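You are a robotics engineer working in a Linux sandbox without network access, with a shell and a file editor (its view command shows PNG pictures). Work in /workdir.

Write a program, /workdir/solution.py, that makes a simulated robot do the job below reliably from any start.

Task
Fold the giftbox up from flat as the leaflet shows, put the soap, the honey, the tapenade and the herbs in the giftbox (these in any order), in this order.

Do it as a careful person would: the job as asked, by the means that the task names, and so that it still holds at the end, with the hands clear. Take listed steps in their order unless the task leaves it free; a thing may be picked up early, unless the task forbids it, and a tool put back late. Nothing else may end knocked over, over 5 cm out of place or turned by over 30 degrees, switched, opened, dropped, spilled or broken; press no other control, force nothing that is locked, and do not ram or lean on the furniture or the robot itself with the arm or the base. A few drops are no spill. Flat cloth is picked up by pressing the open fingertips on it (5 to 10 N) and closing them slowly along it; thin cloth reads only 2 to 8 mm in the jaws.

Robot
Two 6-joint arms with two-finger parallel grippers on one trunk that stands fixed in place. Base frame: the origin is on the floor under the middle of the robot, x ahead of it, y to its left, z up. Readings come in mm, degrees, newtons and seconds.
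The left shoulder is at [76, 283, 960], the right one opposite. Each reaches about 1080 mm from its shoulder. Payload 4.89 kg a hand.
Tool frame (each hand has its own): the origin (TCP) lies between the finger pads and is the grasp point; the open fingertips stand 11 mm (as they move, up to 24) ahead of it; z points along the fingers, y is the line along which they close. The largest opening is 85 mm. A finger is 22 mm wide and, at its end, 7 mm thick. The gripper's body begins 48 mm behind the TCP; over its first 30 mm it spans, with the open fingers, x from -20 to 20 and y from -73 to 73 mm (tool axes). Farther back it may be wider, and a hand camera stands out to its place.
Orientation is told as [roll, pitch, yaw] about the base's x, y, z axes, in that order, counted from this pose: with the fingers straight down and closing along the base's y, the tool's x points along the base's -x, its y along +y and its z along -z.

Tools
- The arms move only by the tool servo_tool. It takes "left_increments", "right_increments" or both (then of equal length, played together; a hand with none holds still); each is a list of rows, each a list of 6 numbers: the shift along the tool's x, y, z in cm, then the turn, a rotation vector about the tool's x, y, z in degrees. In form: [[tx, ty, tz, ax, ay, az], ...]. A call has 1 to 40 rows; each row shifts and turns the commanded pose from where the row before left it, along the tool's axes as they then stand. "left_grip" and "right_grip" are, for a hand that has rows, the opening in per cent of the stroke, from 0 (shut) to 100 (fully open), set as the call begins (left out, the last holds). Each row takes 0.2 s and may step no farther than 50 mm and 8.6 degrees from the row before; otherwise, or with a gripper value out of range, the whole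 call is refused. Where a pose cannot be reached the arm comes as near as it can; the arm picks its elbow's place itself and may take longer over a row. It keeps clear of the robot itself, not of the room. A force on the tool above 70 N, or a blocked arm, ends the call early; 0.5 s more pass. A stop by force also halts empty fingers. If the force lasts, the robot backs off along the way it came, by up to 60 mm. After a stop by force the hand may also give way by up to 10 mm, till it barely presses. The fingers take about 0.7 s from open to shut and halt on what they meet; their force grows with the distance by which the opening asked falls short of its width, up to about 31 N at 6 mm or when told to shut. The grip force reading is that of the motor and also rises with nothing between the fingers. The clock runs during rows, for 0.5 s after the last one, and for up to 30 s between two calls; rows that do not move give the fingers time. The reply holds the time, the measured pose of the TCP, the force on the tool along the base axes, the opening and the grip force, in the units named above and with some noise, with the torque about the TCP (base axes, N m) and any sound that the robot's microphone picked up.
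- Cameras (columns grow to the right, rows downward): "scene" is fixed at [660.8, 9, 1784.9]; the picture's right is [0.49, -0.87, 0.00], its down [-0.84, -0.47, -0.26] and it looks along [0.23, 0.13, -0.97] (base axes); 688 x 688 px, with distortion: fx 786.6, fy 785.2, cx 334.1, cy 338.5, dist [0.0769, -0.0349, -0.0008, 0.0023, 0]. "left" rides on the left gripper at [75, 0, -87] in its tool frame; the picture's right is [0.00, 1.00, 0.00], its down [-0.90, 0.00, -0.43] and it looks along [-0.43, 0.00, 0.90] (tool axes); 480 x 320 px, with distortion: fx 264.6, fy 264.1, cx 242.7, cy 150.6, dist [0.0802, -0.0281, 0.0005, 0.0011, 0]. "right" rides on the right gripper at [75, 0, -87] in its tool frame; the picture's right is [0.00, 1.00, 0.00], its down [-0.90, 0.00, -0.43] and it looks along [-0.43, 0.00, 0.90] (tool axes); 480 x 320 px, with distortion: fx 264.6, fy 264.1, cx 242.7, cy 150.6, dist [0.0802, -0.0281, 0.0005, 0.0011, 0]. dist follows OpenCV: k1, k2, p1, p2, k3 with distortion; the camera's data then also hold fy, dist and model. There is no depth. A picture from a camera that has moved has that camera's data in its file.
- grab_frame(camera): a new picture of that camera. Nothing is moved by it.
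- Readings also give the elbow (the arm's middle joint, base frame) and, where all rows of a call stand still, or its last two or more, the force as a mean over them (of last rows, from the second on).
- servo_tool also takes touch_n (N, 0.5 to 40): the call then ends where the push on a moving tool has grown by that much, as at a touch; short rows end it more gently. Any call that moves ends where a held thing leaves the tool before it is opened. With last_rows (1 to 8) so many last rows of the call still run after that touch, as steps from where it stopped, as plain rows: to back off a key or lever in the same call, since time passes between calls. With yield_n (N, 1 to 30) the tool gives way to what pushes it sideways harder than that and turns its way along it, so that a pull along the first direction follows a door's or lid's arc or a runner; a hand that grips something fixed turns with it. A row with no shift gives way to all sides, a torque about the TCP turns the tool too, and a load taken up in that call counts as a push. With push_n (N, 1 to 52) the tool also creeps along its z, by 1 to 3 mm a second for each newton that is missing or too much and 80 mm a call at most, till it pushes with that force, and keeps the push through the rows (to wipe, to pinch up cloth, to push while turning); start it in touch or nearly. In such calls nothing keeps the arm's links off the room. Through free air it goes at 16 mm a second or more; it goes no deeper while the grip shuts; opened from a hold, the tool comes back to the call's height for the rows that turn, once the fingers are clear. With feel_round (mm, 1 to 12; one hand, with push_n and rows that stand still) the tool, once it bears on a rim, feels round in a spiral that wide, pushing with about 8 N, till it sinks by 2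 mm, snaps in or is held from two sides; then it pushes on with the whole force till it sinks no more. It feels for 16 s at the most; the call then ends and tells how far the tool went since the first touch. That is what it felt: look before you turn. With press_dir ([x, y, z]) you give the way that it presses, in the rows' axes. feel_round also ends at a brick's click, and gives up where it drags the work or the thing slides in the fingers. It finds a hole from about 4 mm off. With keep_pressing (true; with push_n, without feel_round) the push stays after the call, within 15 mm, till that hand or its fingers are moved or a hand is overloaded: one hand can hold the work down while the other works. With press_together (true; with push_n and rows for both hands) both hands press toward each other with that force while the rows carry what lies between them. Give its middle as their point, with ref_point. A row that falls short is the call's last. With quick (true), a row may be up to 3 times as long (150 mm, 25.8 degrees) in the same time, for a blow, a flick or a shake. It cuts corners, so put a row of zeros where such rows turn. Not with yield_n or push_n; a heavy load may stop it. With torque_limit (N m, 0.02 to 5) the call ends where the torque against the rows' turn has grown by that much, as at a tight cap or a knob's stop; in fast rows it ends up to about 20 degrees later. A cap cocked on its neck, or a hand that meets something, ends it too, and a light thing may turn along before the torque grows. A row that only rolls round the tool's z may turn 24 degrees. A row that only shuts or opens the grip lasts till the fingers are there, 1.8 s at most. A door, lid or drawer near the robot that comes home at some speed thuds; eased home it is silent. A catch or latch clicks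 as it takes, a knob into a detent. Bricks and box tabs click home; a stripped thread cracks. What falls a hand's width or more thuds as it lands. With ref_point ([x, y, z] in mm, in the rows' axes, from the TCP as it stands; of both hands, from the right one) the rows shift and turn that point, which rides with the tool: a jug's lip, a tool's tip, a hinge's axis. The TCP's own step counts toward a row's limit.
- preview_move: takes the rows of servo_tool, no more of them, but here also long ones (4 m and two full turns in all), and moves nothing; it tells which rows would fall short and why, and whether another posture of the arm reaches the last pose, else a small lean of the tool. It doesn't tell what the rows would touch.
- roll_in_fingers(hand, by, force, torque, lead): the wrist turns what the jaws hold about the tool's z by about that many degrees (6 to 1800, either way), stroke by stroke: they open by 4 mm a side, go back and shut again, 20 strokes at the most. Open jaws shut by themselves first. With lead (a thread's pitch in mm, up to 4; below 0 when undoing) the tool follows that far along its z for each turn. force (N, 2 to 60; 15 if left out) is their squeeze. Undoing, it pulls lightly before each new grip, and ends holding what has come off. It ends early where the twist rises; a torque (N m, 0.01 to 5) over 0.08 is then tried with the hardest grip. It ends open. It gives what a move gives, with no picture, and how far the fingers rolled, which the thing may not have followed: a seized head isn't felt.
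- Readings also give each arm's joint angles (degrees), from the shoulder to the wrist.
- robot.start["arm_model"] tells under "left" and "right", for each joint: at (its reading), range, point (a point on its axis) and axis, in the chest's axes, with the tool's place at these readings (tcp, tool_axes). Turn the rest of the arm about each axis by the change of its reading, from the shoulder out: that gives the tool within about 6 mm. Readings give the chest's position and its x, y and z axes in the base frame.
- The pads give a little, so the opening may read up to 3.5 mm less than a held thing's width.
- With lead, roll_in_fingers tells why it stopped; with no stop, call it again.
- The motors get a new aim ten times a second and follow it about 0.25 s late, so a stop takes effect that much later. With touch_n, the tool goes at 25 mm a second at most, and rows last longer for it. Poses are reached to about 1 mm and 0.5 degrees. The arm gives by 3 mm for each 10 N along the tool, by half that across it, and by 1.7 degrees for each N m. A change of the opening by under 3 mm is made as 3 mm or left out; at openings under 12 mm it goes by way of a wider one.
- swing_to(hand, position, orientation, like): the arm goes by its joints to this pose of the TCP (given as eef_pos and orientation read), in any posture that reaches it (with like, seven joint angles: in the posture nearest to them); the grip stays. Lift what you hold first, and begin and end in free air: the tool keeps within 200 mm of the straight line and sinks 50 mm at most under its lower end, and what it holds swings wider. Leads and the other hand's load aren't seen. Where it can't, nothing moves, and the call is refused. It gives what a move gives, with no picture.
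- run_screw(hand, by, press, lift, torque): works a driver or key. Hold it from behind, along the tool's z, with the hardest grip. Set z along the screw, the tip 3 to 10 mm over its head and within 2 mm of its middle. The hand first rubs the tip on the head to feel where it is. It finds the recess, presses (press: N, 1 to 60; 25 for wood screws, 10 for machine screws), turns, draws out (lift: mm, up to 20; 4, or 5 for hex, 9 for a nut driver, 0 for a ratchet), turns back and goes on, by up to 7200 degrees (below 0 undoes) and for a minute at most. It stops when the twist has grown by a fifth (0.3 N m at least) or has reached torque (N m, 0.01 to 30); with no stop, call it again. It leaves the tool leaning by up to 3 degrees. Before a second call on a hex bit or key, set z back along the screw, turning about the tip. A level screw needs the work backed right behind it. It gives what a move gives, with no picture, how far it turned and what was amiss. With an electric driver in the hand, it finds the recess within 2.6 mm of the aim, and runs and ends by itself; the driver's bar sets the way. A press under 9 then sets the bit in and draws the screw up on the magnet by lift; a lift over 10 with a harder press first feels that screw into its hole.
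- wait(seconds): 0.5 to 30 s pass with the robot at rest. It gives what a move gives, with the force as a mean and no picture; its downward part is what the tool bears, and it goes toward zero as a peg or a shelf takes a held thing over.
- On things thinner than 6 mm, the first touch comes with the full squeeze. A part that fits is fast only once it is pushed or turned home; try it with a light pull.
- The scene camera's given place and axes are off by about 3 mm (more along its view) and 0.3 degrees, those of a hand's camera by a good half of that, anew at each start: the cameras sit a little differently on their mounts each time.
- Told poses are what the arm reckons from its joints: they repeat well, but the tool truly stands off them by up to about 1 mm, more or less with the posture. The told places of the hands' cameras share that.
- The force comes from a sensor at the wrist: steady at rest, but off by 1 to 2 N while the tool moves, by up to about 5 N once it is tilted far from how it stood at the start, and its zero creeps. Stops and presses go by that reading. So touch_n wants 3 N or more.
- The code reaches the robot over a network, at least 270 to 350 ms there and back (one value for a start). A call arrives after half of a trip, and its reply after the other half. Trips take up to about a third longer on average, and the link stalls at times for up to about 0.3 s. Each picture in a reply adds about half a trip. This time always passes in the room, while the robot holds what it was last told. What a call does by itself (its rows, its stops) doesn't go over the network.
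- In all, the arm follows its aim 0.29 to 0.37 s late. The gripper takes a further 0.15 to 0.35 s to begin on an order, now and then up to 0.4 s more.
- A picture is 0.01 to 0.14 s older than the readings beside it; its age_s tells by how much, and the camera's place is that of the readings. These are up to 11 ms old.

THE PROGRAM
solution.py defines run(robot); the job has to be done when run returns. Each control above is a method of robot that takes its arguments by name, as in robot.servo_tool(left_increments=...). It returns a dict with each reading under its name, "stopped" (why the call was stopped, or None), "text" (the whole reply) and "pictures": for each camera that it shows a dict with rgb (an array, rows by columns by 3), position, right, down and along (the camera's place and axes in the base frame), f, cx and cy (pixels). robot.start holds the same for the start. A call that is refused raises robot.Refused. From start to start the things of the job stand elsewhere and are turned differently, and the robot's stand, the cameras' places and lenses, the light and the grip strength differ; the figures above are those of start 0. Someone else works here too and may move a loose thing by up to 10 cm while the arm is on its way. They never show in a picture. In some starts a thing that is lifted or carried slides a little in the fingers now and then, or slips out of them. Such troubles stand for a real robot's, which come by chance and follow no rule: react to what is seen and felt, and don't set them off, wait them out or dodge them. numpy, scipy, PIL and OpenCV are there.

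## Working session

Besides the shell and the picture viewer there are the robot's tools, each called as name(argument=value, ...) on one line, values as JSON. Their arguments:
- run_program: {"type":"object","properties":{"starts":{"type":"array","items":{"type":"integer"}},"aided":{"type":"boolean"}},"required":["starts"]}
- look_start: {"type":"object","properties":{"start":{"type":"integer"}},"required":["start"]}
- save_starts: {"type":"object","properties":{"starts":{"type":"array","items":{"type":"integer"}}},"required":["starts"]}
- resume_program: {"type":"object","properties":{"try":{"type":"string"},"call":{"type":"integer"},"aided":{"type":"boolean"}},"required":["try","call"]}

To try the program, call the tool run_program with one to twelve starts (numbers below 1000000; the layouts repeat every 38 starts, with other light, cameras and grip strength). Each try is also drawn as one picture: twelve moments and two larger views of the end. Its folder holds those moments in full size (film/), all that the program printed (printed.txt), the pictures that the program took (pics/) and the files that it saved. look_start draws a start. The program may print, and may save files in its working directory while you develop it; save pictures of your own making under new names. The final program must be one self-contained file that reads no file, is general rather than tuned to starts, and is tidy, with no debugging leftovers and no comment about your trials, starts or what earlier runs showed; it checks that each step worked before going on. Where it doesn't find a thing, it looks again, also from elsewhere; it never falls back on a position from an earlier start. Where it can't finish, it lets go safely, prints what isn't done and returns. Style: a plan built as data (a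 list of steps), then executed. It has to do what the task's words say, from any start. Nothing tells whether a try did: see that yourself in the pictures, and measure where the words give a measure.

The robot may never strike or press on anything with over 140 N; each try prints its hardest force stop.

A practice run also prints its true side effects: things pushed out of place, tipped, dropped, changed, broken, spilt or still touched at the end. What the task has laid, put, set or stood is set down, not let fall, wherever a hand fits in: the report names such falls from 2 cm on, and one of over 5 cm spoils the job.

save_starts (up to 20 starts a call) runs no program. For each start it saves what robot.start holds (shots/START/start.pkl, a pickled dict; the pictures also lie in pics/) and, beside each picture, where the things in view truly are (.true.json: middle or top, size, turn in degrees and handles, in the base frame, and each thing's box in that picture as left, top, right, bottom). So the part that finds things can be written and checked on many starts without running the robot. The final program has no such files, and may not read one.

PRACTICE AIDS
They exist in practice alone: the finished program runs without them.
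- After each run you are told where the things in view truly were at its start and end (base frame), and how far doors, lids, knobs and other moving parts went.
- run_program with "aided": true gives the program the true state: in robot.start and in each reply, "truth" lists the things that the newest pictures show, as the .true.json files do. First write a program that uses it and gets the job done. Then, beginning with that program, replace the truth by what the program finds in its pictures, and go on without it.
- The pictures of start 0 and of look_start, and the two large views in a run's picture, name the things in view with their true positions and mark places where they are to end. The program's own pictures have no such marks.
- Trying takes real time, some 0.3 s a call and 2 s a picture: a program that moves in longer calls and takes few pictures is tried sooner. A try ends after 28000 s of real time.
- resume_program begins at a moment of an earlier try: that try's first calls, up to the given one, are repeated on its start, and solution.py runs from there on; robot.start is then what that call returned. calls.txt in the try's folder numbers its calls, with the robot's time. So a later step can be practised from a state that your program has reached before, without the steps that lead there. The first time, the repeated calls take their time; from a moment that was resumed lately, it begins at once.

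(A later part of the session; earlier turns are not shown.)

run_program(starts=[26,27,28,30,31], aided=true)

```text
start 26: the program ran to its end; ended at 731 s after 321 calls; force stops 0; side effects: none; picture: runs/043_start26/film.png
truly, at the start (base frame, mm): giftbox middle [773.0, 34.0, 766.0], turned 59.0 degrees; soap middle [993.0, 158.0, 786.0], turned -76.0 degrees; giftbox inside top [770.0, 36.0, 767.0], turned 59.0 degrees; honey middle [995.0, 268.0, 796.0], turned -91.0 degrees; tapenade middle [986.0, -192.0, 796.0], turned -91.0 degrees; herbs middle [988.0, -82.0, 798.0], turned -91.0 degrees; giftbox right back ear middle [763.0, 174.0, 766.0], turned to 0.0 degrees (shut 90.0, open 0.0); giftbox left inner wall middle [690.0, -104.0, 766.0], turned to 0.0 degrees (shut 90.0, open 0.0); giftbox back wall middle [702.0, 77.0, 766.0], turned to -0.0 degrees (shut 90.0, open 0.0); giftbox left wall top middle [702.0, -84.0, 766.0], turned to 0.0 degrees (shut 90.0, open 0.0); giftbox left back ear middle [644.0, -22.0, 766.0], turned to 0.0 degrees (shut 90.0, open 0.0); giftbox left outer wall middle [715.0, -63.0, 766.0], turned to 0.0 degrees (shut 90.0, open 0.0); giftbox right outer wall middle [832.0, 130.0, 766.0], turned to 0.0 degrees (shut 90.0, open 0.0); giftbox right wall top middle [844.0, 151.0, 766.0], turned to 0.0 degrees (shut 90.0, open 0.0); giftbox right inner wall middle [857.0, 171.0, 766.0], turned to 0.0 degrees (shut 90.0, open 0.0); giftbox left front ear middle [783.0, -107.0, 766.0], turned to 0.0 degrees (shut 90.0, open 0.0)
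truly, at the end (base frame, mm): giftbox middle [741.0, 47.0, 766.0], turned -91.0 degrees; soap middle [770.0, 75.0, 780.0], turned -92.0 degrees; giftbox inside top [745.0, 47.0, 767.0], turned -91.0 degrees; honey middle [765.0, 2.0, 790.0], turned -92.0 degrees; tapenade middle [715.0, 4.0, 790.0], turned -92.0 degrees; herbs middle [714.0, 85.0, 792.0], turned -93.0 degrees; giftbox right wall top middle [739.0, -42.0, 810.0], turned to 88.7 degrees (shut 90.0, open 0.0); giftbox left wall top middle [744.0, 136.0, 810.0], turned to 88.6 degrees (shut 90.0, open 0.0); giftbox right outer wall middle [739.0, -44.0, 788.0], turned to 89.4 degrees (shut 90.0, open 0.0); giftbox right inner wall middle [739.0, -39.0, 788.0], turned to 90.4 degrees (shut 90.0, open 0.0); giftbox left outer wall middle [744.0, 138.0, 788.0], turned to 89.4 degrees (shut 90.0, open 0.0); giftbox left inner wall middle [744.0, 133.0, 788.0], turned to 90.4 degrees (shut 90.0, open 0.0); giftbox front wall middle [681.0, 49.0, 788.0], turned to 90.1 degrees (shut 90.0, open 0.0)
truly, parts that move: giftbox right back ear turns from 90 (shut) to 0 (open) degrees: 0 at the start, -10.1 to 157 on the way, 89.5 at the end; giftbox left inner wall turns from 90 (shut) to 0 (open) degrees: 0 at the start, 0 to 103.9 on the way, 90.4 at the end; giftbox back wall turns from 90 (shut) to 0 (open) degrees: -0 at the start, -0 to 142.7 on the way, 89.4 at the end; giftbox left wall top turns from 90 (shut) to 0 (open) degrees: 0 at the start, 0 to 103.1 on the way, 88.6 at the end; giftbox left back ear turns from 90 (shut) to 0 (open) degrees: 0 at the start, -10.1 to 155.3 on the way, 89.5 at the end; giftbox left outer wall turns from 90 (shut) to 0 (open) degrees: 0 at the start, 0 to 90 on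 the way, 89.4 at the end; giftbox right outer wall turns from 90 (shut) to 0 (open) degrees: 0 at the start, 0 to 90.6 on the way, 89.4 at the end; giftbox right wall top turns from 90 (shut) to 0 (open) degrees: 0 at the start, 0 to 103.6 on the way, 88.7 at the end

start 27: the program ran to its end; ended at 683 s after 319 calls; force stops 0; side effects: none; picture: runs/043_start27/film.png
truly, at the start (base frame, mm): giftbox middle [761.0, 79.0, 766.0], turned 95.0 degrees; soap middle [931.0, 169.0, 786.0], turned -68.0 degrees; giftbox inside top [757.0, 79.0, 767.0], turned 95.0 degrees; honey middle [917.0, 278.0, 796.0], turned -83.0 degrees; tapenade middle [936.0, -192.0, 796.0], turned -91.0 degrees; herbs middle [938.0, -82.0, 798.0], turned -91.0 degrees; giftbox right back ear middle [669.0, 186.0, 766.0], turned to 0.0 degrees (shut 90.0, open 0.0); giftbox right inner wall middle [746.0, 240.0, 766.0], turned to 0.0 degrees (shut 90.0, open 0.0); giftbox right wall top middle [749.0, 216.0, 766.0], turned to 0.0 degrees (shut 90.0, open 0.0); giftbox right outer wall middle [751.0, 192.0, 766.0], turned to 0.0 degrees (shut 90.0, open 0.0); giftbox back wall middle [678.0, 72.0, 766.0], turned to -0.0 degrees (shut 90.0, open 0.0); giftbox left back ear middle [690.0, -42.0, 766.0], turned to 0.0 degrees (shut 90.0, open 0.0); giftbox right front ear middle [832.0, 201.0, 766.0], turned to 0.0 degrees (shut 90.0, open 0.0); giftbox left inner wall middle [776.0, -81.0, 766.0], turned to 0.0 degrees (shut 90.0, open 0.0); giftbox left wall top middle [773.0, -57.0, 766.0], turned to 0.0 degrees (shut 90.0, open 0.0); giftbox left outer wall middle [771.0, -33.0, 766.0], turned to 0.0 degrees (shut 90.0, open 0.0)
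truly, at the end (base frame, mm): giftbox middle [690.0, 48.0, 766.0], turned -90.0 degrees; soap middle [721.0, 75.0, 780.0], turned -90.0 degrees; giftbox inside top [694.0, 48.0, 767.0], turned -90.0 degrees; honey middle [715.0, 4.0, 790.0], turned -83.0 degrees; tapenade middle [661.0, 2.0, 790.0], turned -92.0 degrees; herbs middle [662.0, 83.0, 792.0], turned -91.0 degrees; giftbox right wall top middle [689.0, -41.0, 810.0], turned to 88.5 degrees (shut 90.0, open 0.0); giftbox left wall top middle [691.0, 137.0, 810.0], turned to 88.5 degrees (shut 90.0, open 0.0); giftbox right front ear middle [655.0, -40.0, 787.0], turned to 89.5 degrees (shut 90.0, open 0.0); giftbox right outer wall middle [689.0, -43.0, 788.0], turned to 89.4 degrees (shut 90.0, open 0.0); giftbox right inner wall middle [689.0, -38.0, 788.0], turned to 90.6 degrees (shut 90.0, open 0.0); giftbox left outer wall middle [691.0, 139.0, 788.0], turned to 89.4 degrees (shut 90.0, open 0.0); giftbox front wall middle [629.0, 49.0, 788.0], turned to 89.9 degrees (shut 90.0, open 0.0); giftbox back wall middle [751.0, 48.0, 788.0], turned to 89.9 degrees (shut 90.0, open 0.0)
truly, parts that move: giftbox right back ear turns from 90 (shut) to 0 (open) degrees: 0 at the start, -11.8 to 155.5 on the way, 89.5 at the end; giftbox right inner wall turns from 90 (shut) to 0 (open) degrees: 0 at the start, 0 to 106.3 on the way, 90.6 at the end; giftbox right wall top turns from 90 (shut) to 0 (open) degrees: 0 at the start, 0 to 103.9 on the way, 88.5 at the end; giftbox right outer wall turns from 90 (shut) to 0 (open) degrees: 0 at the start, 0 to 90.6 on the way, 89.4 at the end; giftbox back wall turns from 90 (shut) to 0 (open) degrees: -0 at the start, -0 to 143.5 on the way, 89.9 at the end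; giftbox left back ear turns from 90 (shut) to 0 (open) degrees: 0 at the start, -11.8 to 153.6 on the way, 89.5 at the end; giftbox right front ear turns from 90 (shut) to 0 (open) degrees: 0 at the start, -9.9 to 162.7 on the way, 89.5 at the end; giftbox left inner wall turns from 90 (shut) to 0 (open) degrees: 0 at the start, 0 to 106.3 on the way, 90.6 at the end

start 28: the program ran to its end; ended at 764 s after 342 calls; force stops 0; side effects: none; picture: runs/043_start28/film.png
truly, at the start (base frame, mm): giftbox middle [813.0, 90.0, 766.0], turned -107.0 degrees; soap middle [990.0, 146.0, 786.0], turned -76.0 degrees; giftbox inside top [817.0, 89.0, 767.0], turned -107.0 degrees; honey middle [992.0, 256.0, 796.0], turned -91.0 degrees; tapenade middle [986.0, -192.0, 796.0], turned -91.0 degrees; herbs middle [988.0, -82.0, 798.0], turned -91.0 degrees; giftbox left front ear middle [770.0, 225.0, 766.0], turned to 0.0 degrees (shut 90.0, open 0.0); giftbox front wall middle [734.0, 115.0, 766.0], turned to 0.0 degrees (shut 90.0, open 0.0); giftbox left outer wall middle [847.0, 198.0, 766.0], turned to 0.0 degrees (shut 90.0, open 0.0); giftbox left wall top middle [854.0, 221.0, 766.0], turned to 0.0 degrees (shut 90.0, open 0.0); giftbox left inner wall middle [861.0, 244.0, 766.0], turned to 0.0 degrees (shut 90.0, open 0.0); giftbox right front ear middle [701.0, 5.0, 766.0], turned to 0.0 degrees (shut 90.0, open 0.0); giftbox left back ear middle [925.0, 176.0, 766.0], turned to 0.0 degrees (shut 90.0, open 0.0); giftbox right inner wall middle [765.0, -63.0, 766.0], turned to 0.0 degrees (shut 90.0, open 0.0); giftbox right outer wall middle [779.0, -17.0, 766.0], turned to 0.0 degrees (shut 90.0, open 0.0)
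truly, at the end (base frame, mm): giftbox middle [737.0, 50.0, 766.0], turned 90.0 degrees; soap middle [766.0, 78.0, 780.0], turned -91.0 degrees; giftbox inside top [733.0, 50.0, 767.0], turned 90.0 degrees; honey middle [763.0, 6.0, 790.0], turned -93.0 degrees; tapenade middle [710.0, 7.0, 790.0], turned -92.0 degrees; herbs middle [709.0, 87.0, 792.0], turned -91.0 degrees; giftbox left wall top middle [736.0, -39.0, 810.0], turned to 88.5 degrees (shut 90.0, open 0.0); giftbox right wall top middle [737.0, 139.0, 810.0], turned to 88.3 degrees (shut 90.0, open 0.0); giftbox left outer wall middle [736.0, -41.0, 788.0], turned to 89.4 degrees (shut 90.0, open 0.0); giftbox right outer wall middle [737.0, 141.0, 788.0], turned to 89.4 degrees (shut 90.0, open 0.0); giftbox left inner wall middle [737.0, -36.0, 788.0], turned to 90.5 degrees (shut 90.0, open 0.0); giftbox right inner wall middle [737.0, 136.0, 788.0], turned to 90.8 degrees (shut 90.0, open 0.0); giftbox back wall middle [676.0, 50.0, 788.0], turned to 90.5 degrees (shut 90.0, open 0.0)
truly, parts that move: giftbox left front ear turns from 90 (shut) to 0 (open) degrees: 0 at the start, -10.7 to 157.8 on the way, 89.5 at the end; giftbox front wall turns from 90 (shut) to 0 (open) degrees: 0 at the start, 0 to 143 on the way, 89.4 at the end; giftbox left outer wall turns from 90 (shut) to 0 (open) degrees: 0 at the start, 0 to 90.6 on the way, 89.4 at the end; giftbox left wall top turns from 90 (shut) to 0 (open) degrees: 0 at the start, 0 to 103.7 on the way, 88.5 at the end; giftbox left inner wall turns from 90 (shut) to 0 (open) degrees: 0 at the start, 0 to 93.4 on the way, 90.5 at the end; giftbox right front ear turns from 90 (shut) to 0 (open) degrees: 0 at the start, -10.7 to 156.1 on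 the way, 89.5 at the end; giftbox left back ear turns from 90 (shut) to 0 (open) degrees: 0 at the start, -8.7 to 160.4 on the way, 89.5 at the end; giftbox right inner wall turns from 90 (shut) to 0 (open) degrees: 0 at the start, 0 to 106.1 on the way, 90.8 at the end

start 30: the program ran to its end; ended at 738 s after 327 calls; force stops 0; side effects: none; picture: runs/043_start30/film.png
truly, at the start (base frame, mm): giftbox middle [774.0, -14.0, 766.0], turned -101.0 degrees; soap middle [943.0, 158.0, 786.0], turned -76.0 degrees; giftbox inside top [778.0, -15.0, 767.0], turned -101.0 degrees; honey middle [945.0, 268.0, 796.0], turned -91.0 degrees; tapenade middle [936.0, -192.0, 796.0], turned -91.0 degrees; herbs middle [938.0, -82.0, 798.0], turned -91.0 degrees; giftbox left front ear middle [716.0, 114.0, 766.0], turned to 0.0 degrees (shut 90.0, open 0.0); giftbox right front ear middle [672.0, -112.0, 766.0], turned to 0.0 degrees (shut 90.0, open 0.0); giftbox left inner wall middle [805.0, 144.0, 766.0], turned to 0.0 degrees (shut 90.0, open 0.0); giftbox left wall top middle [800.0, 120.0, 766.0], turned to 0.0 degrees (shut 90.0, open 0.0); giftbox front wall middle [693.0, 1.0, 766.0], turned to 0.0 degrees (shut 90.0, open 0.0); giftbox right inner wall middle [743.0, -173.0, 766.0], turned to 0.0 degrees (shut 90.0, open 0.0); giftbox left outer wall middle [796.0, 96.0, 766.0], turned to 0.0 degrees (shut 90.0, open 0.0); giftbox right wall top middle [748.0, -149.0, 766.0], turned to 0.0 degrees (shut 90.0, open 0.0); giftbox right outer wall middle [753.0, -125.0, 766.0], turned to 0.0 degrees (shut 90.0, open 0.0)
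truly, at the end (base frame, mm): giftbox middle [693.0, 48.0, 766.0], turned 89.0 degrees; soap middle [723.0, 75.0, 780.0], turned -91.0 degrees; giftbox inside top [689.0, 48.0, 767.0], turned 89.0 degrees; honey middle [718.0, 3.0, 790.0], turned -92.0 degrees; tapenade middle [665.0, 4.0, 790.0], turned -92.0 degrees; herbs middle [666.0, 86.0, 792.0], turned -93.0 degrees; giftbox left wall top middle [691.0, -40.0, 810.0], turned to 89.1 degrees (shut 90.0, open 0.0); giftbox right wall top middle [695.0, 137.0, 810.0], turned to 88.5 degrees (shut 90.0, open 0.0); giftbox left outer wall middle [691.0, -43.0, 788.0], turned to 89.4 degrees (shut 90.0, open 0.0); giftbox left inner wall middle [691.0, -38.0, 788.0], turned to 91.0 degrees (shut 90.0, open 0.0); giftbox right outer wall middle [695.0, 139.0, 788.0], turned to 89.4 degrees (shut 90.0, open 0.0); giftbox right inner wall middle [695.0, 134.0, 788.0], turned to 90.6 degrees (shut 90.0, open 0.0); giftbox back wall middle [632.0, 50.0, 788.0], turned to 90.1 degrees (shut 90.0, open 0.0); giftbox front wall middle [755.0, 47.0, 788.0], turned to 89.4 degrees (shut 90.0, open 0.0)
truly, parts that move: giftbox left front ear turns from 90 (shut) to 0 (open) degrees: 0 at the start, -9.8 to 157.2 on the way, 89.5 at the end; giftbox right front ear turns from 90 (shut) to 0 (open) degrees: 0 at the start, -9.8 to 155.4 on the way, 89.5 at the end; giftbox left inner wall turns from 90 (shut) to 0 (open) degrees: 0 at the start, 0 to 93.8 on the way, 91 at the end; giftbox left wall top turns from 90 (shut) to 0 (open) degrees: 0 at the start, 0 to 104.1 on the way, 89.1 at the end; giftbox front wall turns from 90 (shut) to 0 (open) degrees: 0 at the start, 0 to 142.5 on the way, 89.4 at the end; giftbox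 right inner wall turns from 90 (shut) to 0 (open) degrees: 0 at the start, 0 to 104.8 on the way, 90.6 at the end; giftbox left outer wall turns from 90 (shut) to 0 (open) degrees: 0 at the start, 0 to 90.6 on the way, 89.4 at the end; giftbox right wall top turns from 90 (shut) to 0 (open) degrees: 0 at the start, 0 to 103.3 on the way, 88.5 at the end

start 31: the program ran to its end; ended at 718 s after 329 calls; force stops 0; side effects: none; picture: runs/043_start31/film.png
truly, at the start (base frame, mm): giftbox middle [813.0, -43.0, 766.0], turned 84.0 degrees; soap middle [996.0, 160.0, 786.0], turned -69.0 degrees; giftbox inside top [809.0, -42.0, 767.0], turned 84.0 degrees; honey middle [984.0, 269.0, 796.0], turned -84.0 degrees; tapenade middle [986.0, -192.0, 796.0], turned -91.0 degrees; herbs middle [988.0, -82.0, 798.0], turned -91.0 degrees; giftbox left back ear middle [721.0, -149.0, 766.0], turned to 0.0 degrees (shut 90.0, open 0.0); giftbox left inner wall middle [797.0, -203.0, 766.0], turned to 0.0 degrees (shut 90.0, open 0.0); giftbox left wall top middle [800.0, -179.0, 766.0], turned to 0.0 degrees (shut 90.0, open 0.0); giftbox left outer wall middle [802.0, -155.0, 766.0], turned to 0.0 degrees (shut 90.0, open 0.0); giftbox left front ear middle [883.0, -165.0, 766.0], turned to 0.0 degrees (shut 90.0, open 0.0); giftbox back wall middle [730.0, -35.0, 766.0], turned to -0.0 degrees (shut 90.0, open 0.0); giftbox right back ear middle [743.0, 79.0, 766.0], turned to 0.0 degrees (shut 90.0, open 0.0); giftbox front wall middle [896.0, -51.0, 766.0], turned to 0.0 degrees (shut 90.0, open 0.0); gift tray middle [987.0, -132.0, 771.0], turned -91.0 degrees; giftbox right inner wall middle [828.0, 118.0, 766.0], turned to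 0.0 degrees (shut 90.0, open 0.0)
truly, at the end (base frame, mm): giftbox middle [743.0, 51.0, 766.0], turned -91.0 degrees; soap middle [772.0, 81.0, 780.0], turned -91.0 degrees; giftbox inside top [747.0, 51.0, 767.0], turned -91.0 degrees; honey middle [771.0, 7.0, 790.0], turned -84.0 degrees; tapenade middle [717.0, 7.0, 790.0], turned -92.0 degrees; herbs middle [718.0, 89.0, 792.0], turned -96.0 degrees; giftbox right wall top middle [742.0, -38.0, 810.0], turned to 88.6 degrees (shut 90.0, open 0.0); giftbox left wall top middle [745.0, 140.0, 810.0], turned to 88.5 degrees (shut 90.0, open 0.0); giftbox right outer wall middle [742.0, -40.0, 788.0], turned to 89.4 degrees (shut 90.0, open 0.0); giftbox left outer wall middle [745.0, 142.0, 788.0], turned to 89.4 degrees (shut 90.0, open 0.0); giftbox right inner wall middle [742.0, -35.0, 788.0], turned to 90.5 degrees (shut 90.0, open 0.0); giftbox left inner wall middle [745.0, 137.0, 788.0], turned to 90.5 degrees (shut 90.0, open 0.0); giftbox front wall middle [682.0, 52.0, 788.0], turned to 90.5 degrees (shut 90.0, open 0.0)
truly, parts that move: giftbox left back ear turns from 90 (shut) to 0 (open) degrees: 0 at the start, -14.5 to 155.2 on the way, 89.5 at the end; giftbox left inner wall turns from 90 (shut) to 0 (open) degrees: 0 at the start, 0 to 104.5 on the way, 90.5 at the end; giftbox left wall top turns from 90 (shut) to 0 (open) degrees: 0 at the start, 0 to 103.4 on the way, 88.5 at the end; giftbox left outer wall turns from 90 (shut) to 0 (open) degrees: 0 at the start, 0 to 90.2 on the way, 89.4 at the end; giftbox left front ear turns from 90 (shut) to 0 (open) degrees: 0 at the start, -12.3 to 156.3 on the way, 89.5 at the end; giftbox back wall turns from 90 (shut) to 0 (open) degrees: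 -0 at the start, -0 to 144.8 on the way, 89.9 at the end; giftbox right back ear turns from 90 (shut) to 0 (open) degrees: 0 at the start, -14.5 to 157.6 on the way, 89.5 at the end; giftbox front wall turns from 90 (shut) to 0 (open) degrees: 0 at the start, 0 to 143.8 on the way, 90.5 at the end
```

```bash
cd /workdir/my && python3 s.py 5
```

```text
043_start26 surv 17 q 0.99 err 2.3@15 pin 0.87 watch 0.92 fit .98 .95 .98 .92 in 1.00 1.00 1.00 0.99 F 20@4 The job is done.
   step 12 call .184 TEXT 184 ['heard: click, click']
   step 14 call .210 TEXT 210 ['heard: click, click']
043_start27 surv 16 q 0.94 err 4.5@11 pin 0.83 watch 0.89 fit .95 .96 .98 .85 in 1.00 1.00 1.00 0.99 F 23@13 The job is done.
   step 12 call .180 TEXT 180 ['heard: click, click']
   step 14 call .208 TEXT 208 ['heard: click, click']
043_start28 surv 18 q 0.99 err 2.4@11 pin 0.83 watch 0.91 fit .99 .96 .98 .98 .91 in 1.00 1.00 1.00 0.99 F 21@4 The job is done.
   step 12 call .187 TEXT 187 ['heard: click, click']
   step 14 call .213 TEXT 213 ['heard: click, click']
   step 18 call .286 TROUBLE Trouble('the tapenade slipped out')
043_start30 surv 17 q 0.97 err 1.7@11 pin 0.84 watch 0.92 fit .98 .96 .99 .93 in 1.00 1.00 1.00 1.00 F 22@13 The job is done.
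   step 12 call .186 TEXT 186 ['heard: click, click']
   step 13 call .208 TEXT 208 ['heard: click, click']
043_start31 surv 17 q 0.96 err 2.9@11 pin 0.84 watch 0.88 fit .96 .95 .98 .95 in 1.00 1.00 1.00 1.00 F 23@13 The job is done.
   step 0 call .6 TEXT 6 ['right hand out of reach, approached as far as the arm can: row 4 (row 4: joint 3 at its end (1 is at the shoulder); short by 4.0 mm and 1.0 d
   step 12 call .186 TEXT 186 ['heard: click, click']
   step 14 call .218 TEXT 218 ['heard: click, click']
```

run_program(starts=[32,34,35,36,37])

```text
start 32: the program ran to its end; ended at 707 s after 312 calls; force stops 0; side effects: none; picture: runs/044_start32/film.png
truly, at the start (base frame, mm): giftbox middle [720.0, 76.0, 766.0], turned -95.0 degrees; soap middle [949.0, 207.0, 786.0], turned -73.0 degrees; giftbox inside top [724.0, 76.0, 767.0], turned -95.0 degrees; honey middle [945.0, 317.0, 796.0], turned -88.0 degrees; tapenade middle [950.0, -173.0, 796.0], turned -81.0 degrees; herbs middle [933.0, -64.0, 798.0], turned -81.0 degrees; giftbox right front ear middle [628.0, -31.0, 766.0], turned to 0.0 degrees (shut 90.0, open 0.0); giftbox right inner wall middle [705.0, -84.0, 766.0], turned to 0.0 degrees (shut 90.0, open 0.0); giftbox right wall top middle [707.0, -61.0, 766.0], turned to 0.0 degrees (shut 90.0, open 0.0); giftbox right outer wall middle [709.0, -36.0, 766.0], turned to 0.0 degrees (shut 90.0, open 0.0); giftbox left front ear middle [649.0, 198.0, 766.0], turned to 0.0 degrees (shut 90.0, open 0.0); giftbox left wall top middle [733.0, 213.0, 766.0], turned to 0.0 degrees (shut 90.0, open 0.0); giftbox front wall middle [637.0, 84.0, 766.0], turned to 0.0 degrees (shut 90.0, open 0.0); giftbox left inner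 wall middle [735.0, 237.0, 766.0], turned to 0.0 degrees (shut 90.0, open 0.0); giftbox left outer wall middle [730.0, 189.0, 766.0], turned to 0.0 degrees (shut 90.0, open 0.0); giftbox right back ear middle [790.0, -46.0, 766.0], turned to 0.0 degrees (shut 90.0, open 0.0)
truly, at the end (base frame, mm): giftbox middle [686.0, 48.0, 766.0], turned 89.0 degrees; soap middle [717.0, 75.0, 780.0], turned -91.0 degrees; giftbox inside top [682.0, 48.0, 767.0], turned 89.0 degrees; honey middle [711.0, 3.0, 790.0], turned -89.0 degrees; tapenade middle [656.0, 3.0, 790.0], turned -82.0 degrees; herbs middle [660.0, 84.0, 792.0], turned -82.0 degrees; giftbox left wall top middle [684.0, -41.0, 810.0], turned to 88.7 degrees (shut 90.0, open 0.0); giftbox right wall top middle [688.0, 137.0, 810.0], turned to 88.8 degrees (shut 90.0, open 0.0); giftbox left outer wall middle [684.0, -43.0, 788.0], turned to 89.4 degrees (shut 90.0, open 0.0); giftbox left inner wall middle [684.0, -38.0, 788.0], turned to 90.3 degrees (shut 90.0, open 0.0); giftbox right outer wall middle [688.0, 139.0, 788.0], turned to 89.4 degrees (shut 90.0, open 0.0); giftbox right inner wall middle [688.0, 134.0, 788.0], turned to 90.3 degrees (shut 90.0, open 0.0); giftbox back wall middle [625.0, 49.0, 788.0], turned to 89.8 degrees (shut 90.0, open 0.0); giftbox front wall middle [747.0, 47.0, 788.0], turned to 89.4 degrees (shut 90.0, open 0.0)
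truly, parts that move: giftbox right front ear turns from 90 (shut) to 0 (open) degrees: 0 at the start, -12.7 to 155.8 on the way, 89.5 at the end; giftbox right inner wall turns from 90 (shut) to 0 (open) degrees: 0 at the start, 0 to 106 on the way, 90.3 at the end; giftbox right wall top turns from 90 (shut) to 0 (open) degrees: 0 at the start, 0 to 103.3 on the way, 88.8 at the end; giftbox right outer wall turns from 90 (shut) to 0 (open) degrees: 0 at the start, 0 to 90 on the way, 89.4 at the end; giftbox left front ear turns from 90 (shut) to 0 (open) degrees: 0 at the start, -12.7 to 159.2 on the way, 89.5 at the end; giftbox left wall top turns from 90 (shut) to 0 (open) degrees: 0 at the start, 0 to 102.4 on the way, 88.7 at the end; giftbox front wall turns from 90 (shut) to 0 (open) degrees: 0 at the start, 0 to 143.9 on the way, 89.4 at the end; giftbox left inner wall turns from 90 (shut) to 0 (open) degrees: 0 at the start, 0 to 98.3 on the way, 90.3 at the end

start 34: the program ran to its end; ended at 665 s after 308 calls; force stops 0; side effects: none; picture: runs/044_start34/film.png
truly, at the start (base frame, mm): giftbox middle [753.0, 46.0, 766.0], turned -109.0 degrees; soap middle [945.0, 157.0, 786.0], turned -77.0 degrees; giftbox inside top [757.0, 45.0, 767.0], turned -109.0 degrees; honey middle [949.0, 267.0, 796.0], turned -92.0 degrees; tapenade middle [951.0, -189.0, 796.0], turned -101.0 degrees; herbs middle [972.0, -81.0, 798.0], turned -101.0 degrees; giftbox right front ear middle [639.0, -37.0, 766.0], turned to 0.0 degrees (shut 90.0, open 0.0); giftbox left front ear middle [713.0, 181.0, 766.0], turned to 0.0 degrees (shut 90.0, open 0.0); giftbox right inner wall middle [702.0, -107.0, 766.0], turned to 0.0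 degrees (shut 90.0, open 0.0); giftbox right wall top middle [709.0, -84.0, 766.0], turned to 0.0 degrees (shut 90.0, open 0.0); giftbox right outer wall middle [717.0, -61.0, 766.0], turned to 0.0 degrees (shut 90.0, open 0.0); giftbox left inner wall middle [805.0, 199.0, 766.0], turned to 0.0 degrees (shut 90.0, open 0.0); giftbox left wall top middle [797.0, 176.0, 766.0], turned to 0.0 degrees (shut 90.0, open 0.0); giftbox left outer wall middle [790.0, 153.0, 766.0], turned to 0.0 degrees (shut 90.0, open 0.0); giftbox front wall middle [675.0, 73.0, 766.0], turned to 0.0 degrees (shut 90.0, open 0.0); giftbox right back ear middle [794.0, -89.0, 766.0], turned to 0.0 degrees (shut 90.0, open 0.0)
truly, at the end (base frame, mm): giftbox middle [737.0, 49.0, 766.0], turned 90.0 degrees; soap middle [769.0, 77.0, 780.0], turned -92.0 degrees; giftbox inside top [733.0, 49.0, 767.0], turned 90.0 degrees; honey middle [761.0, 6.0, 790.0], turned -92.0 degrees; tapenade middle [708.0, 4.0, 790.0], turned -101.0 degrees; herbs middle [710.0, 84.0, 792.0], turned -101.0 degrees; giftbox left wall top middle [737.0, -39.0, 810.0], turned to 88.2 degrees (shut 90.0, open 0.0); giftbox right wall top middle [737.0, 138.0, 810.0], turned to 88.8 degrees (shut 90.0, open 0.0); giftbox left outer wall middle [737.0, -42.0, 788.0], turned to 89.4 degrees (shut 90.0, open 0.0); giftbox left inner wall middle [737.0, -37.0, 788.0], turned to 91.3 degrees (shut 90.0, open 0.0); giftbox right outer wall middle [737.0, 140.0, 788.0], turned to 89.4 degrees (shut 90.0, open 0.0); giftbox right inner wall middle [737.0, 135.0, 788.0], turned to 90.3 degrees (shut 90.0, open 0.0); giftbox back wall middle [676.0, 50.0, 788.0], turned to 89.8 degrees (shut 90.0, open 0.0)
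truly, parts that move: giftbox right front ear turns from 90 (shut) to 0 (open) degrees: 0 at the start, -10.9 to 157.2 on the way, 89.5 at the end; giftbox left front ear turns from 90 (shut) to 0 (open) degrees: 0 at the start, -10.9 to 158.7 on the way, 89.5 at the end; giftbox right inner wall turns from 90 (shut) to 0 (open) degrees: 0 at the start, 0 to 105.4 on the way, 90.3 at the end; giftbox right wall top turns from 90 (shut) to 0 (open) degrees: 0 at the start, 0 to 103.4 on the way, 88.8 at the end; giftbox right outer wall turns from 90 (shut) to 0 (open) degrees: 0 at the start, 0 to 90.2 on the way, 89.4 at the end; giftbox left inner wall turns from 90 (shut) to 0 (open) degrees: 0 at the start, 0 to 92.3 on the way, 91.3 at the end; giftbox left wall top turns from 90 (shut) to 0 (open) degrees: 0 at the start, 0 to 103.2 on the way, 88.2 at the end; giftbox left outer wall turns from 90 (shut) to 0 (open) degrees: 0 at the start, 0 to 90.6 on the way, 89.4 at the end

start 35: the program ran to its end; ended at 729 s after 326 calls; force stops 0; side effects: none; picture: runs/044_start35/film.png
truly, at the start (base frame, mm): giftbox middle [780.0, 220.0, 766.0], turned -101.0 degrees; soap middle [960.0, 258.0, 786.0], turned -66.0 degrees; giftbox inside top [784.0, 219.0, 767.0], turned -101.0 degrees; honey middle [943.0, 366.0, 796.0], turned -81.0 degrees; tapenade middle [979.0, -92.0, 796.0], turned -92.0 degrees; herbs middle [983.0, 18.0, 798.0], turned -92.0 degrees; giftbox left front ear middle [721.0, 348.0, 766.0], turned to 0.0 degrees (shut 90.0, open 0.0); giftbox front wall middle [698.0, 236.0, 766.0], turned to 0.0 degrees (shut 90.0, open 0.0); giftbox left wall top middle [806.0, 355.0, 766.0], turned to 0.0 degrees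 (shut 90.0, open 0.0); giftbox left outer wall middle [801.0, 331.0, 766.0], turned to 0.0 degrees (shut 90.0, open 0.0); giftbox left inner wall middle [810.0, 378.0, 766.0], turned to 0.0 degrees (shut 90.0, open 0.0); giftbox right front ear middle [678.0, 122.0, 766.0], turned to 0.0 degrees (shut 90.0, open 0.0); giftbox right inner wall middle [749.0, 62.0, 766.0], turned to 0.0 degrees (shut 90.0, open 0.0); giftbox left back ear middle [882.0, 317.0, 766.0], turned to 0.0 degrees (shut 90.0, open 0.0); giftbox right wall top middle [754.0, 85.0, 766.0], turned to 0.0 degrees (shut 90.0, open 0.0)
truly, at the end (base frame, mm): giftbox middle [741.0, 51.0, 766.0], turned 89.0 degrees; soap middle [769.0, 77.0, 780.0], turned -90.0 degrees; giftbox inside top [737.0, 51.0, 767.0], turned 89.0 degrees; honey middle [766.0, 5.0, 790.0], turned -81.0 degrees; tapenade middle [712.0, 5.0, 790.0], turned -92.0 degrees; herbs middle [713.0, 87.0, 792.0], turned -93.0 degrees; giftbox right wall top middle [742.0, 140.0, 810.0], turned to 88.5 degrees (shut 90.0, open 0.0); giftbox left wall top middle [740.0, -38.0, 810.0], turned to 88.7 degrees (shut 90.0, open 0.0); giftbox right outer wall middle [742.0, 142.0, 788.0], turned to 89.4 degrees (shut 90.0, open 0.0); giftbox left outer wall middle [740.0, -40.0, 788.0], turned to 89.4 degrees (shut 90.0, open 0.0); giftbox right inner wall middle [742.0, 137.0, 788.0], turned to 90.6 degrees (shut 90.0, open 0.0); giftbox left inner wall middle [740.0, -35.0, 788.0], turned to 90.3 degrees (shut 90.0, open 0.0); giftbox back wall middle [680.0, 52.0, 788.0], turned to 90.4 degrees (shut 90.0, open 0.0); gift tray middle [952.0, 307.0, 771.0], turned -81.0 degrees
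truly, parts that move: giftbox left front ear turns from 90 (shut) to 0 (open) degrees: 0 at the start, -10.4 to 159.2 on the way, 89.5 at the end; giftbox front wall turns from 90 (shut) to 0 (open) degrees: 0 at the start, 0 to 142.8 on the way, 89.9 at the end; giftbox left wall top turns from 90 (shut) to 0 (open) degrees: 0 at the start, 0 to 104.1 on the way, 88.7 at the end; giftbox left outer wall turns from 90 (shut) to 0 (open) degrees: 0 at the start, 0 to 90.6 on the way, 89.4 at the end; giftbox left inner wall turns from 90 (shut) to 0 (open) degrees: 0 at the start, 0 to 99.3 on the way, 90.3 at the end; giftbox right front ear turns from 90 (shut) to 0 (open) degrees: 0 at the start, -10.4 to 156.2 on the way, 89.5 at the end; giftbox right inner wall turns from 90 (shut) to 0 (open) degrees: 0 at the start, 0 to 104.9 on the way, 90.6 at the end; giftbox left back ear turns from 90 (shut) to 0 (open) degrees: 0 at the start, -10.8 to 159.6 on the way, 89.5 at the end

start 36: the program ran to its end; ended at 723 s after 323 calls; force stops 0; side effects: none; picture: runs/044_start36/film.png
truly, at the start (base frame, mm): giftbox middle [755.0, -12.0, 766.0], turned -90.0 degrees; soap middle [943.0, 158.0, 786.0], turned -76.0 degrees; giftbox inside top [759.0, -12.0, 767.0], turned -90.0 degrees; honey middle [945.0, 268.0, 796.0], turned -91.0 degrees; tapenade middle [936.0, -192.0, 796.0], turned -91.0 degrees; herbs middle [938.0, -82.0, 798.0], turned -91.0 degrees; giftbox left front ear middle [674.0, 103.0, 766.0], turned to 0.0 degrees (shut 90.0, open 0.0); giftbox right front ear middle [674.0, -127.0, 766.0], turned to 0.0 degrees (shut 90.0, open 0.0); giftbox left inner wall middle [755.0, 149.0, 766.0], turned to 0.0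 degrees (shut 90.0, open 0.0); giftbox left wall top middle [755.0, 125.0, 766.0], turned to 0.0 degrees (shut 90.0, open 0.0); giftbox right inner wall middle [756.0, -173.0, 766.0], turned to 0.0 degrees (shut 90.0, open 0.0); giftbox left outer wall middle [755.0, 101.0, 766.0], turned to 0.0 degrees (shut 90.0, open 0.0); giftbox right wall top middle [756.0, -149.0, 766.0], turned to 0.0 degrees (shut 90.0, open 0.0); giftbox right outer wall middle [755.0, -125.0, 766.0], turned to 0.0 degrees (shut 90.0, open 0.0); giftbox front wall middle [672.0, -12.0, 766.0], turned to 0.0 degrees (shut 90.0, open 0.0); giftbox left back ear middle [837.0, 103.0, 766.0], turned to 0.0 degrees (shut 90.0, open 0.0)
truly, at the end (base frame, mm): giftbox middle [690.0, 49.0, 766.0], turned 89.0 degrees; soap middle [718.0, 75.0, 780.0], turned -91.0 degrees; giftbox inside top [686.0, 49.0, 767.0], turned 89.0 degrees; honey middle [713.0, 4.0, 790.0], turned -92.0 degrees; tapenade middle [661.0, 3.0, 790.0], turned -92.0 degrees; herbs middle [662.0, 84.0, 792.0], turned -92.0 degrees; giftbox left wall top middle [689.0, -40.0, 810.0], turned to 88.7 degrees (shut 90.0, open 0.0); giftbox right wall top middle [692.0, 137.0, 810.0], turned to 88.6 degrees (shut 90.0, open 0.0); giftbox left outer wall middle [689.0, -42.0, 788.0], turned to 89.4 degrees (shut 90.0, open 0.0); giftbox right outer wall middle [692.0, 140.0, 788.0], turned to 89.4 degrees (shut 90.0, open 0.0); giftbox left inner wall middle [689.0, -37.0, 788.0], turned to 90.3 degrees (shut 90.0, open 0.0); giftbox back wall middle [629.0, 50.0, 788.0], turned to 90.2 degrees (shut 90.0, open 0.0); giftbox front wall middle [751.0, 48.0, 788.0], turned to 90.0 degrees (shut 90.0, open 0.0)
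truly, parts that move: giftbox left front ear turns from 90 (shut) to 0 (open) degrees: 0 at the start, -13.4 to 160.3 on the way, 89.5 at the end; giftbox right front ear turns from 90 (shut) to 0 (open) degrees: 0 at the start, -13.4 to 157.6 on the way, 89.5 at the end; giftbox left inner wall turns from 90 (shut) to 0 (open) degrees: 0 at the start, 0 to 95.8 on the way, 90.3 at the end; giftbox left wall top turns from 90 (shut) to 0 (open) degrees: 0 at the start, 0 to 103.5 on the way, 88.7 at the end; giftbox right inner wall turns from 90 (shut) to 0 (open) degrees: 0 at the start, 0 to 104.9 on the way, 90.5 at the end; giftbox left outer wall turns from 90 (shut) to 0 (open) degrees: 0 at the start, 0 to 90.5 on the way, 89.4 at the end; giftbox right wall top turns from 90 (shut) to 0 (open) degrees: 0 at the start, 0 to 103.1 on the way, 88.6 at the end; giftbox right outer wall turns from 90 (shut) to 0 (open) degrees: 0 at the start, 0 to 90 on the way, 89.4 at the end

start 37: the program ran to its end; ended at 706 s after 314 calls; force stops 0; side effects: none; picture: runs/044_start37/film.png
truly, at the start (base frame, mm): giftbox middle [775.0, 44.0, 766.0], turned -101.0 degrees; soap middle [993.0, 162.0, 786.0], turned -79.0 degrees; giftbox inside top [779.0, 43.0, 767.0], turned -101.0 degrees; honey middle [1001.0, 271.0, 796.0], turned -94.0 degrees; tapenade middle [971.0, -192.0, 796.0], turned -97.0 degrees; herbs middle [984.0, -83.0, 798.0], turned -97.0 degrees; giftbox left front ear middle [718.0, 173.0, 766.0], turned to 0.0 degrees (shut 90.0, open 0.0); giftbox left inner wall middle [807.0, 202.0, 766.0], turned to 0.0 degrees (shut 90.0, open 0.0); giftbox right front ear middle [672.0, -52.0, 766.0], turned to 0.0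 degrees (shut 90.0, open 0.0); giftbox right inner wall middle [743.0, -114.0, 766.0], turned to 0.0 degrees (shut 90.0, open 0.0); giftbox left wall top middle [802.0, 179.0, 766.0], turned to 0.0 degrees (shut 90.0, open 0.0); giftbox left outer wall middle [797.0, 155.0, 766.0], turned to 0.0 degrees (shut 90.0, open 0.0); giftbox right wall top middle [748.0, -90.0, 766.0], turned to 0.0 degrees (shut 90.0, open 0.0); giftbox right outer wall middle [752.0, -66.0, 766.0], turned to 0.0 degrees (shut 90.0, open 0.0); giftbox front wall middle [693.0, 61.0, 766.0], turned to 0.0 degrees (shut 90.0, open 0.0); giftbox right back ear middle [832.0, -85.0, 766.0], turned to 0.0 degrees (shut 90.0, open 0.0)
truly, at the end (base frame, mm): giftbox middle [740.0, 49.0, 766.0], turned 89.0 degrees; soap middle [769.0, 79.0, 780.0], turned -92.0 degrees; giftbox inside top [736.0, 49.0, 767.0], turned 89.0 degrees; honey middle [765.0, 5.0, 790.0], turned -95.0 degrees; tapenade middle [711.0, 4.0, 790.0], turned -97.0 degrees; herbs middle [714.0, 84.0, 792.0], turned -98.0 degrees; giftbox left wall top middle [739.0, -39.0, 810.0], turned to 88.7 degrees (shut 90.0, open 0.0); giftbox right wall top middle [742.0, 138.0, 810.0], turned to 88.5 degrees (shut 90.0, open 0.0); giftbox left outer wall middle [738.0, -42.0, 788.0], turned to 89.4 degrees (shut 90.0, open 0.0); giftbox right outer wall middle [742.0, 140.0, 788.0], turned to 89.4 degrees (shut 90.0, open 0.0); giftbox left inner wall middle [739.0, -37.0, 788.0], turned to 90.4 degrees (shut 90.0, open 0.0); giftbox right inner wall middle [741.0, 135.0, 788.0], turned to 90.5 degrees (shut 90.0, open 0.0); giftbox back wall middle [679.0, 50.0, 788.0], turned to 90.1 degrees (shut 90.0, open 0.0)
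truly, parts that move: giftbox left front ear turns from 90 (shut) to 0 (open) degrees: 0 at the start, -13.2 to 160.4 on the way, 89.5 at the end; giftbox left inner wall turns from 90 (shut) to 0 (open) degrees: 0 at the start, 0 to 105.7 on the way, 90.4 at the end; giftbox right front ear turns from 90 (shut) to 0 (open) degrees: 0 at the start, -13.2 to 156.7 on the way, 89.5 at the end; giftbox right inner wall turns from 90 (shut) to 0 (open) degrees: 0 at the start, 0 to 105.5 on the way, 90.5 at the end; giftbox left wall top turns from 90 (shut) to 0 (open) degrees: 0 at the start, 0 to 104.1 on the way, 88.7 at the end; giftbox left outer wall turns from 90 (shut) to 0 (open) degrees: 0 at the start, 0 to 90.6 on the way, 89.4 at the end; giftbox right wall top turns from 90 (shut) to 0 (open) degrees: 0 at the start, 0 to 103.4 on the way, 88.5 at the end; giftbox right outer wall turns from 90 (shut) to 0 (open) degrees: 0 at the start, 0 to 90.1 on the way, 89.4 at the end
```

```bash
cd /workdir/my && python3 s.py 5
```

```text
044_start32 surv 16 q 0.96 err 0.0@0 pin 0.79 watch 0.88 fit .97 .97 .99 .93 in 1.00 1.00 1.00 1.00 F 27@13 The job is done.
   step 12 call .173 TEXT 173 ['heard: click, click']
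   step 14 call .201 TEXT 201 ['heard: click, click']
044_start34 surv 16 q 0.97 err 0.0@0 pin 0.84 watch 0.93 fit .97 .95 .99 .89 in 1.00 1.00 1.00 1.00 F 21@10 The job is done.
   step 12 call .174 TEXT 174 ['heard: click, click']
   step 13 call .191 TEXT 191 ['heard: click, click']
044_start35 surv 17 q 0.89 err 0.0@0 pin 0.87 watch 0.92 fit .97 .97 .95 .89 in 1.00 1.00 1.00 1.00 F 19@8 The job is done.
   step 12 call .188 TEXT 188 ['heard: click, click']
   step 14 call .214 TEXT 214 ['heard: click, click']
044_start36 surv 17 q 0.98 err 0.0@0 pin 0.84 watch 0.92 fit .98 .97 .99 .94 in 1.00 1.00 1.00 1.00 F 24@4 The job is done.
   step 12 call .186 TEXT 186 ['heard: click, click']
   step 14 call .212 TEXT 212 ['heard: click, click']
044_start37 surv 16 q 0.98 err 0.0@0 pin 0.93 watch 0.91 fit .97 .95 .99 .93 in 1.00 1.00 1.00 0.99 F 22@13 The job is done.
   step 12 call .175 TEXT 175 ['heard: click, click']
   step 14 call .203 TEXT 203 ['heard: click, click']
```

```bash
cd /workdir; for d in runs/*/; do [ -f $d/log.txt ] && grep -q "FIT2" $d/log.txt && echo -n "$(basename $d) "; done; echo; grep -B1 -H "TROUBLE.*slipped" runs/*/log.txt | grep -v TROUBLE | sed 's/  */ /g' | grep -v '^--'; grep -l "FIT2.*tip 90" runs/*/log.txt; cat runs/044_start37/printed.txt
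```

```text
026_start2 028_start11 028_start13 028_start20 029_start29 030_start16 030_start22 030_start33 030_start4 030_start9 038_start10 038_start14 038_start15 038_start5 038_start8 042_start12 042_start17 042_start18 042_start21 042_start23 042_start25 043_start26 043_start27 043_start28 043_start30 043_start31 044_start32 044_start34 044_start35 044_start36 044_start37 
runs/028_start20/log.txt- .234 l [991.6 206.6 859.6] F [-0.1 0.3 -1.5] w 54.0 oF 0.0 stopped in row 3 (left hand): the held thing left the tool
runs/038_start15/log.txt- .225 l [814.7 115.6 862.6] F [ 1.2 -0.7 0.3] w 0.0 oF -0.4 stopped in row 6 (left hand): the held thing left the tool
runs/042_start17/log.txt- .323 l [983.9 18.7 879.8] F [ 0.2 -2.4 -1.1] w 27.0 oF 0.2 stopped in row 3 (left hand): the held thing left the tool
runs/043_start28/log.txt- .286 r [ 982.8 -192.5 876. ] F [ 0.4 0.5 -1.2] w 28.3 oF 0.6 stopped in row 3 (right hand): the held thing left the tool
```

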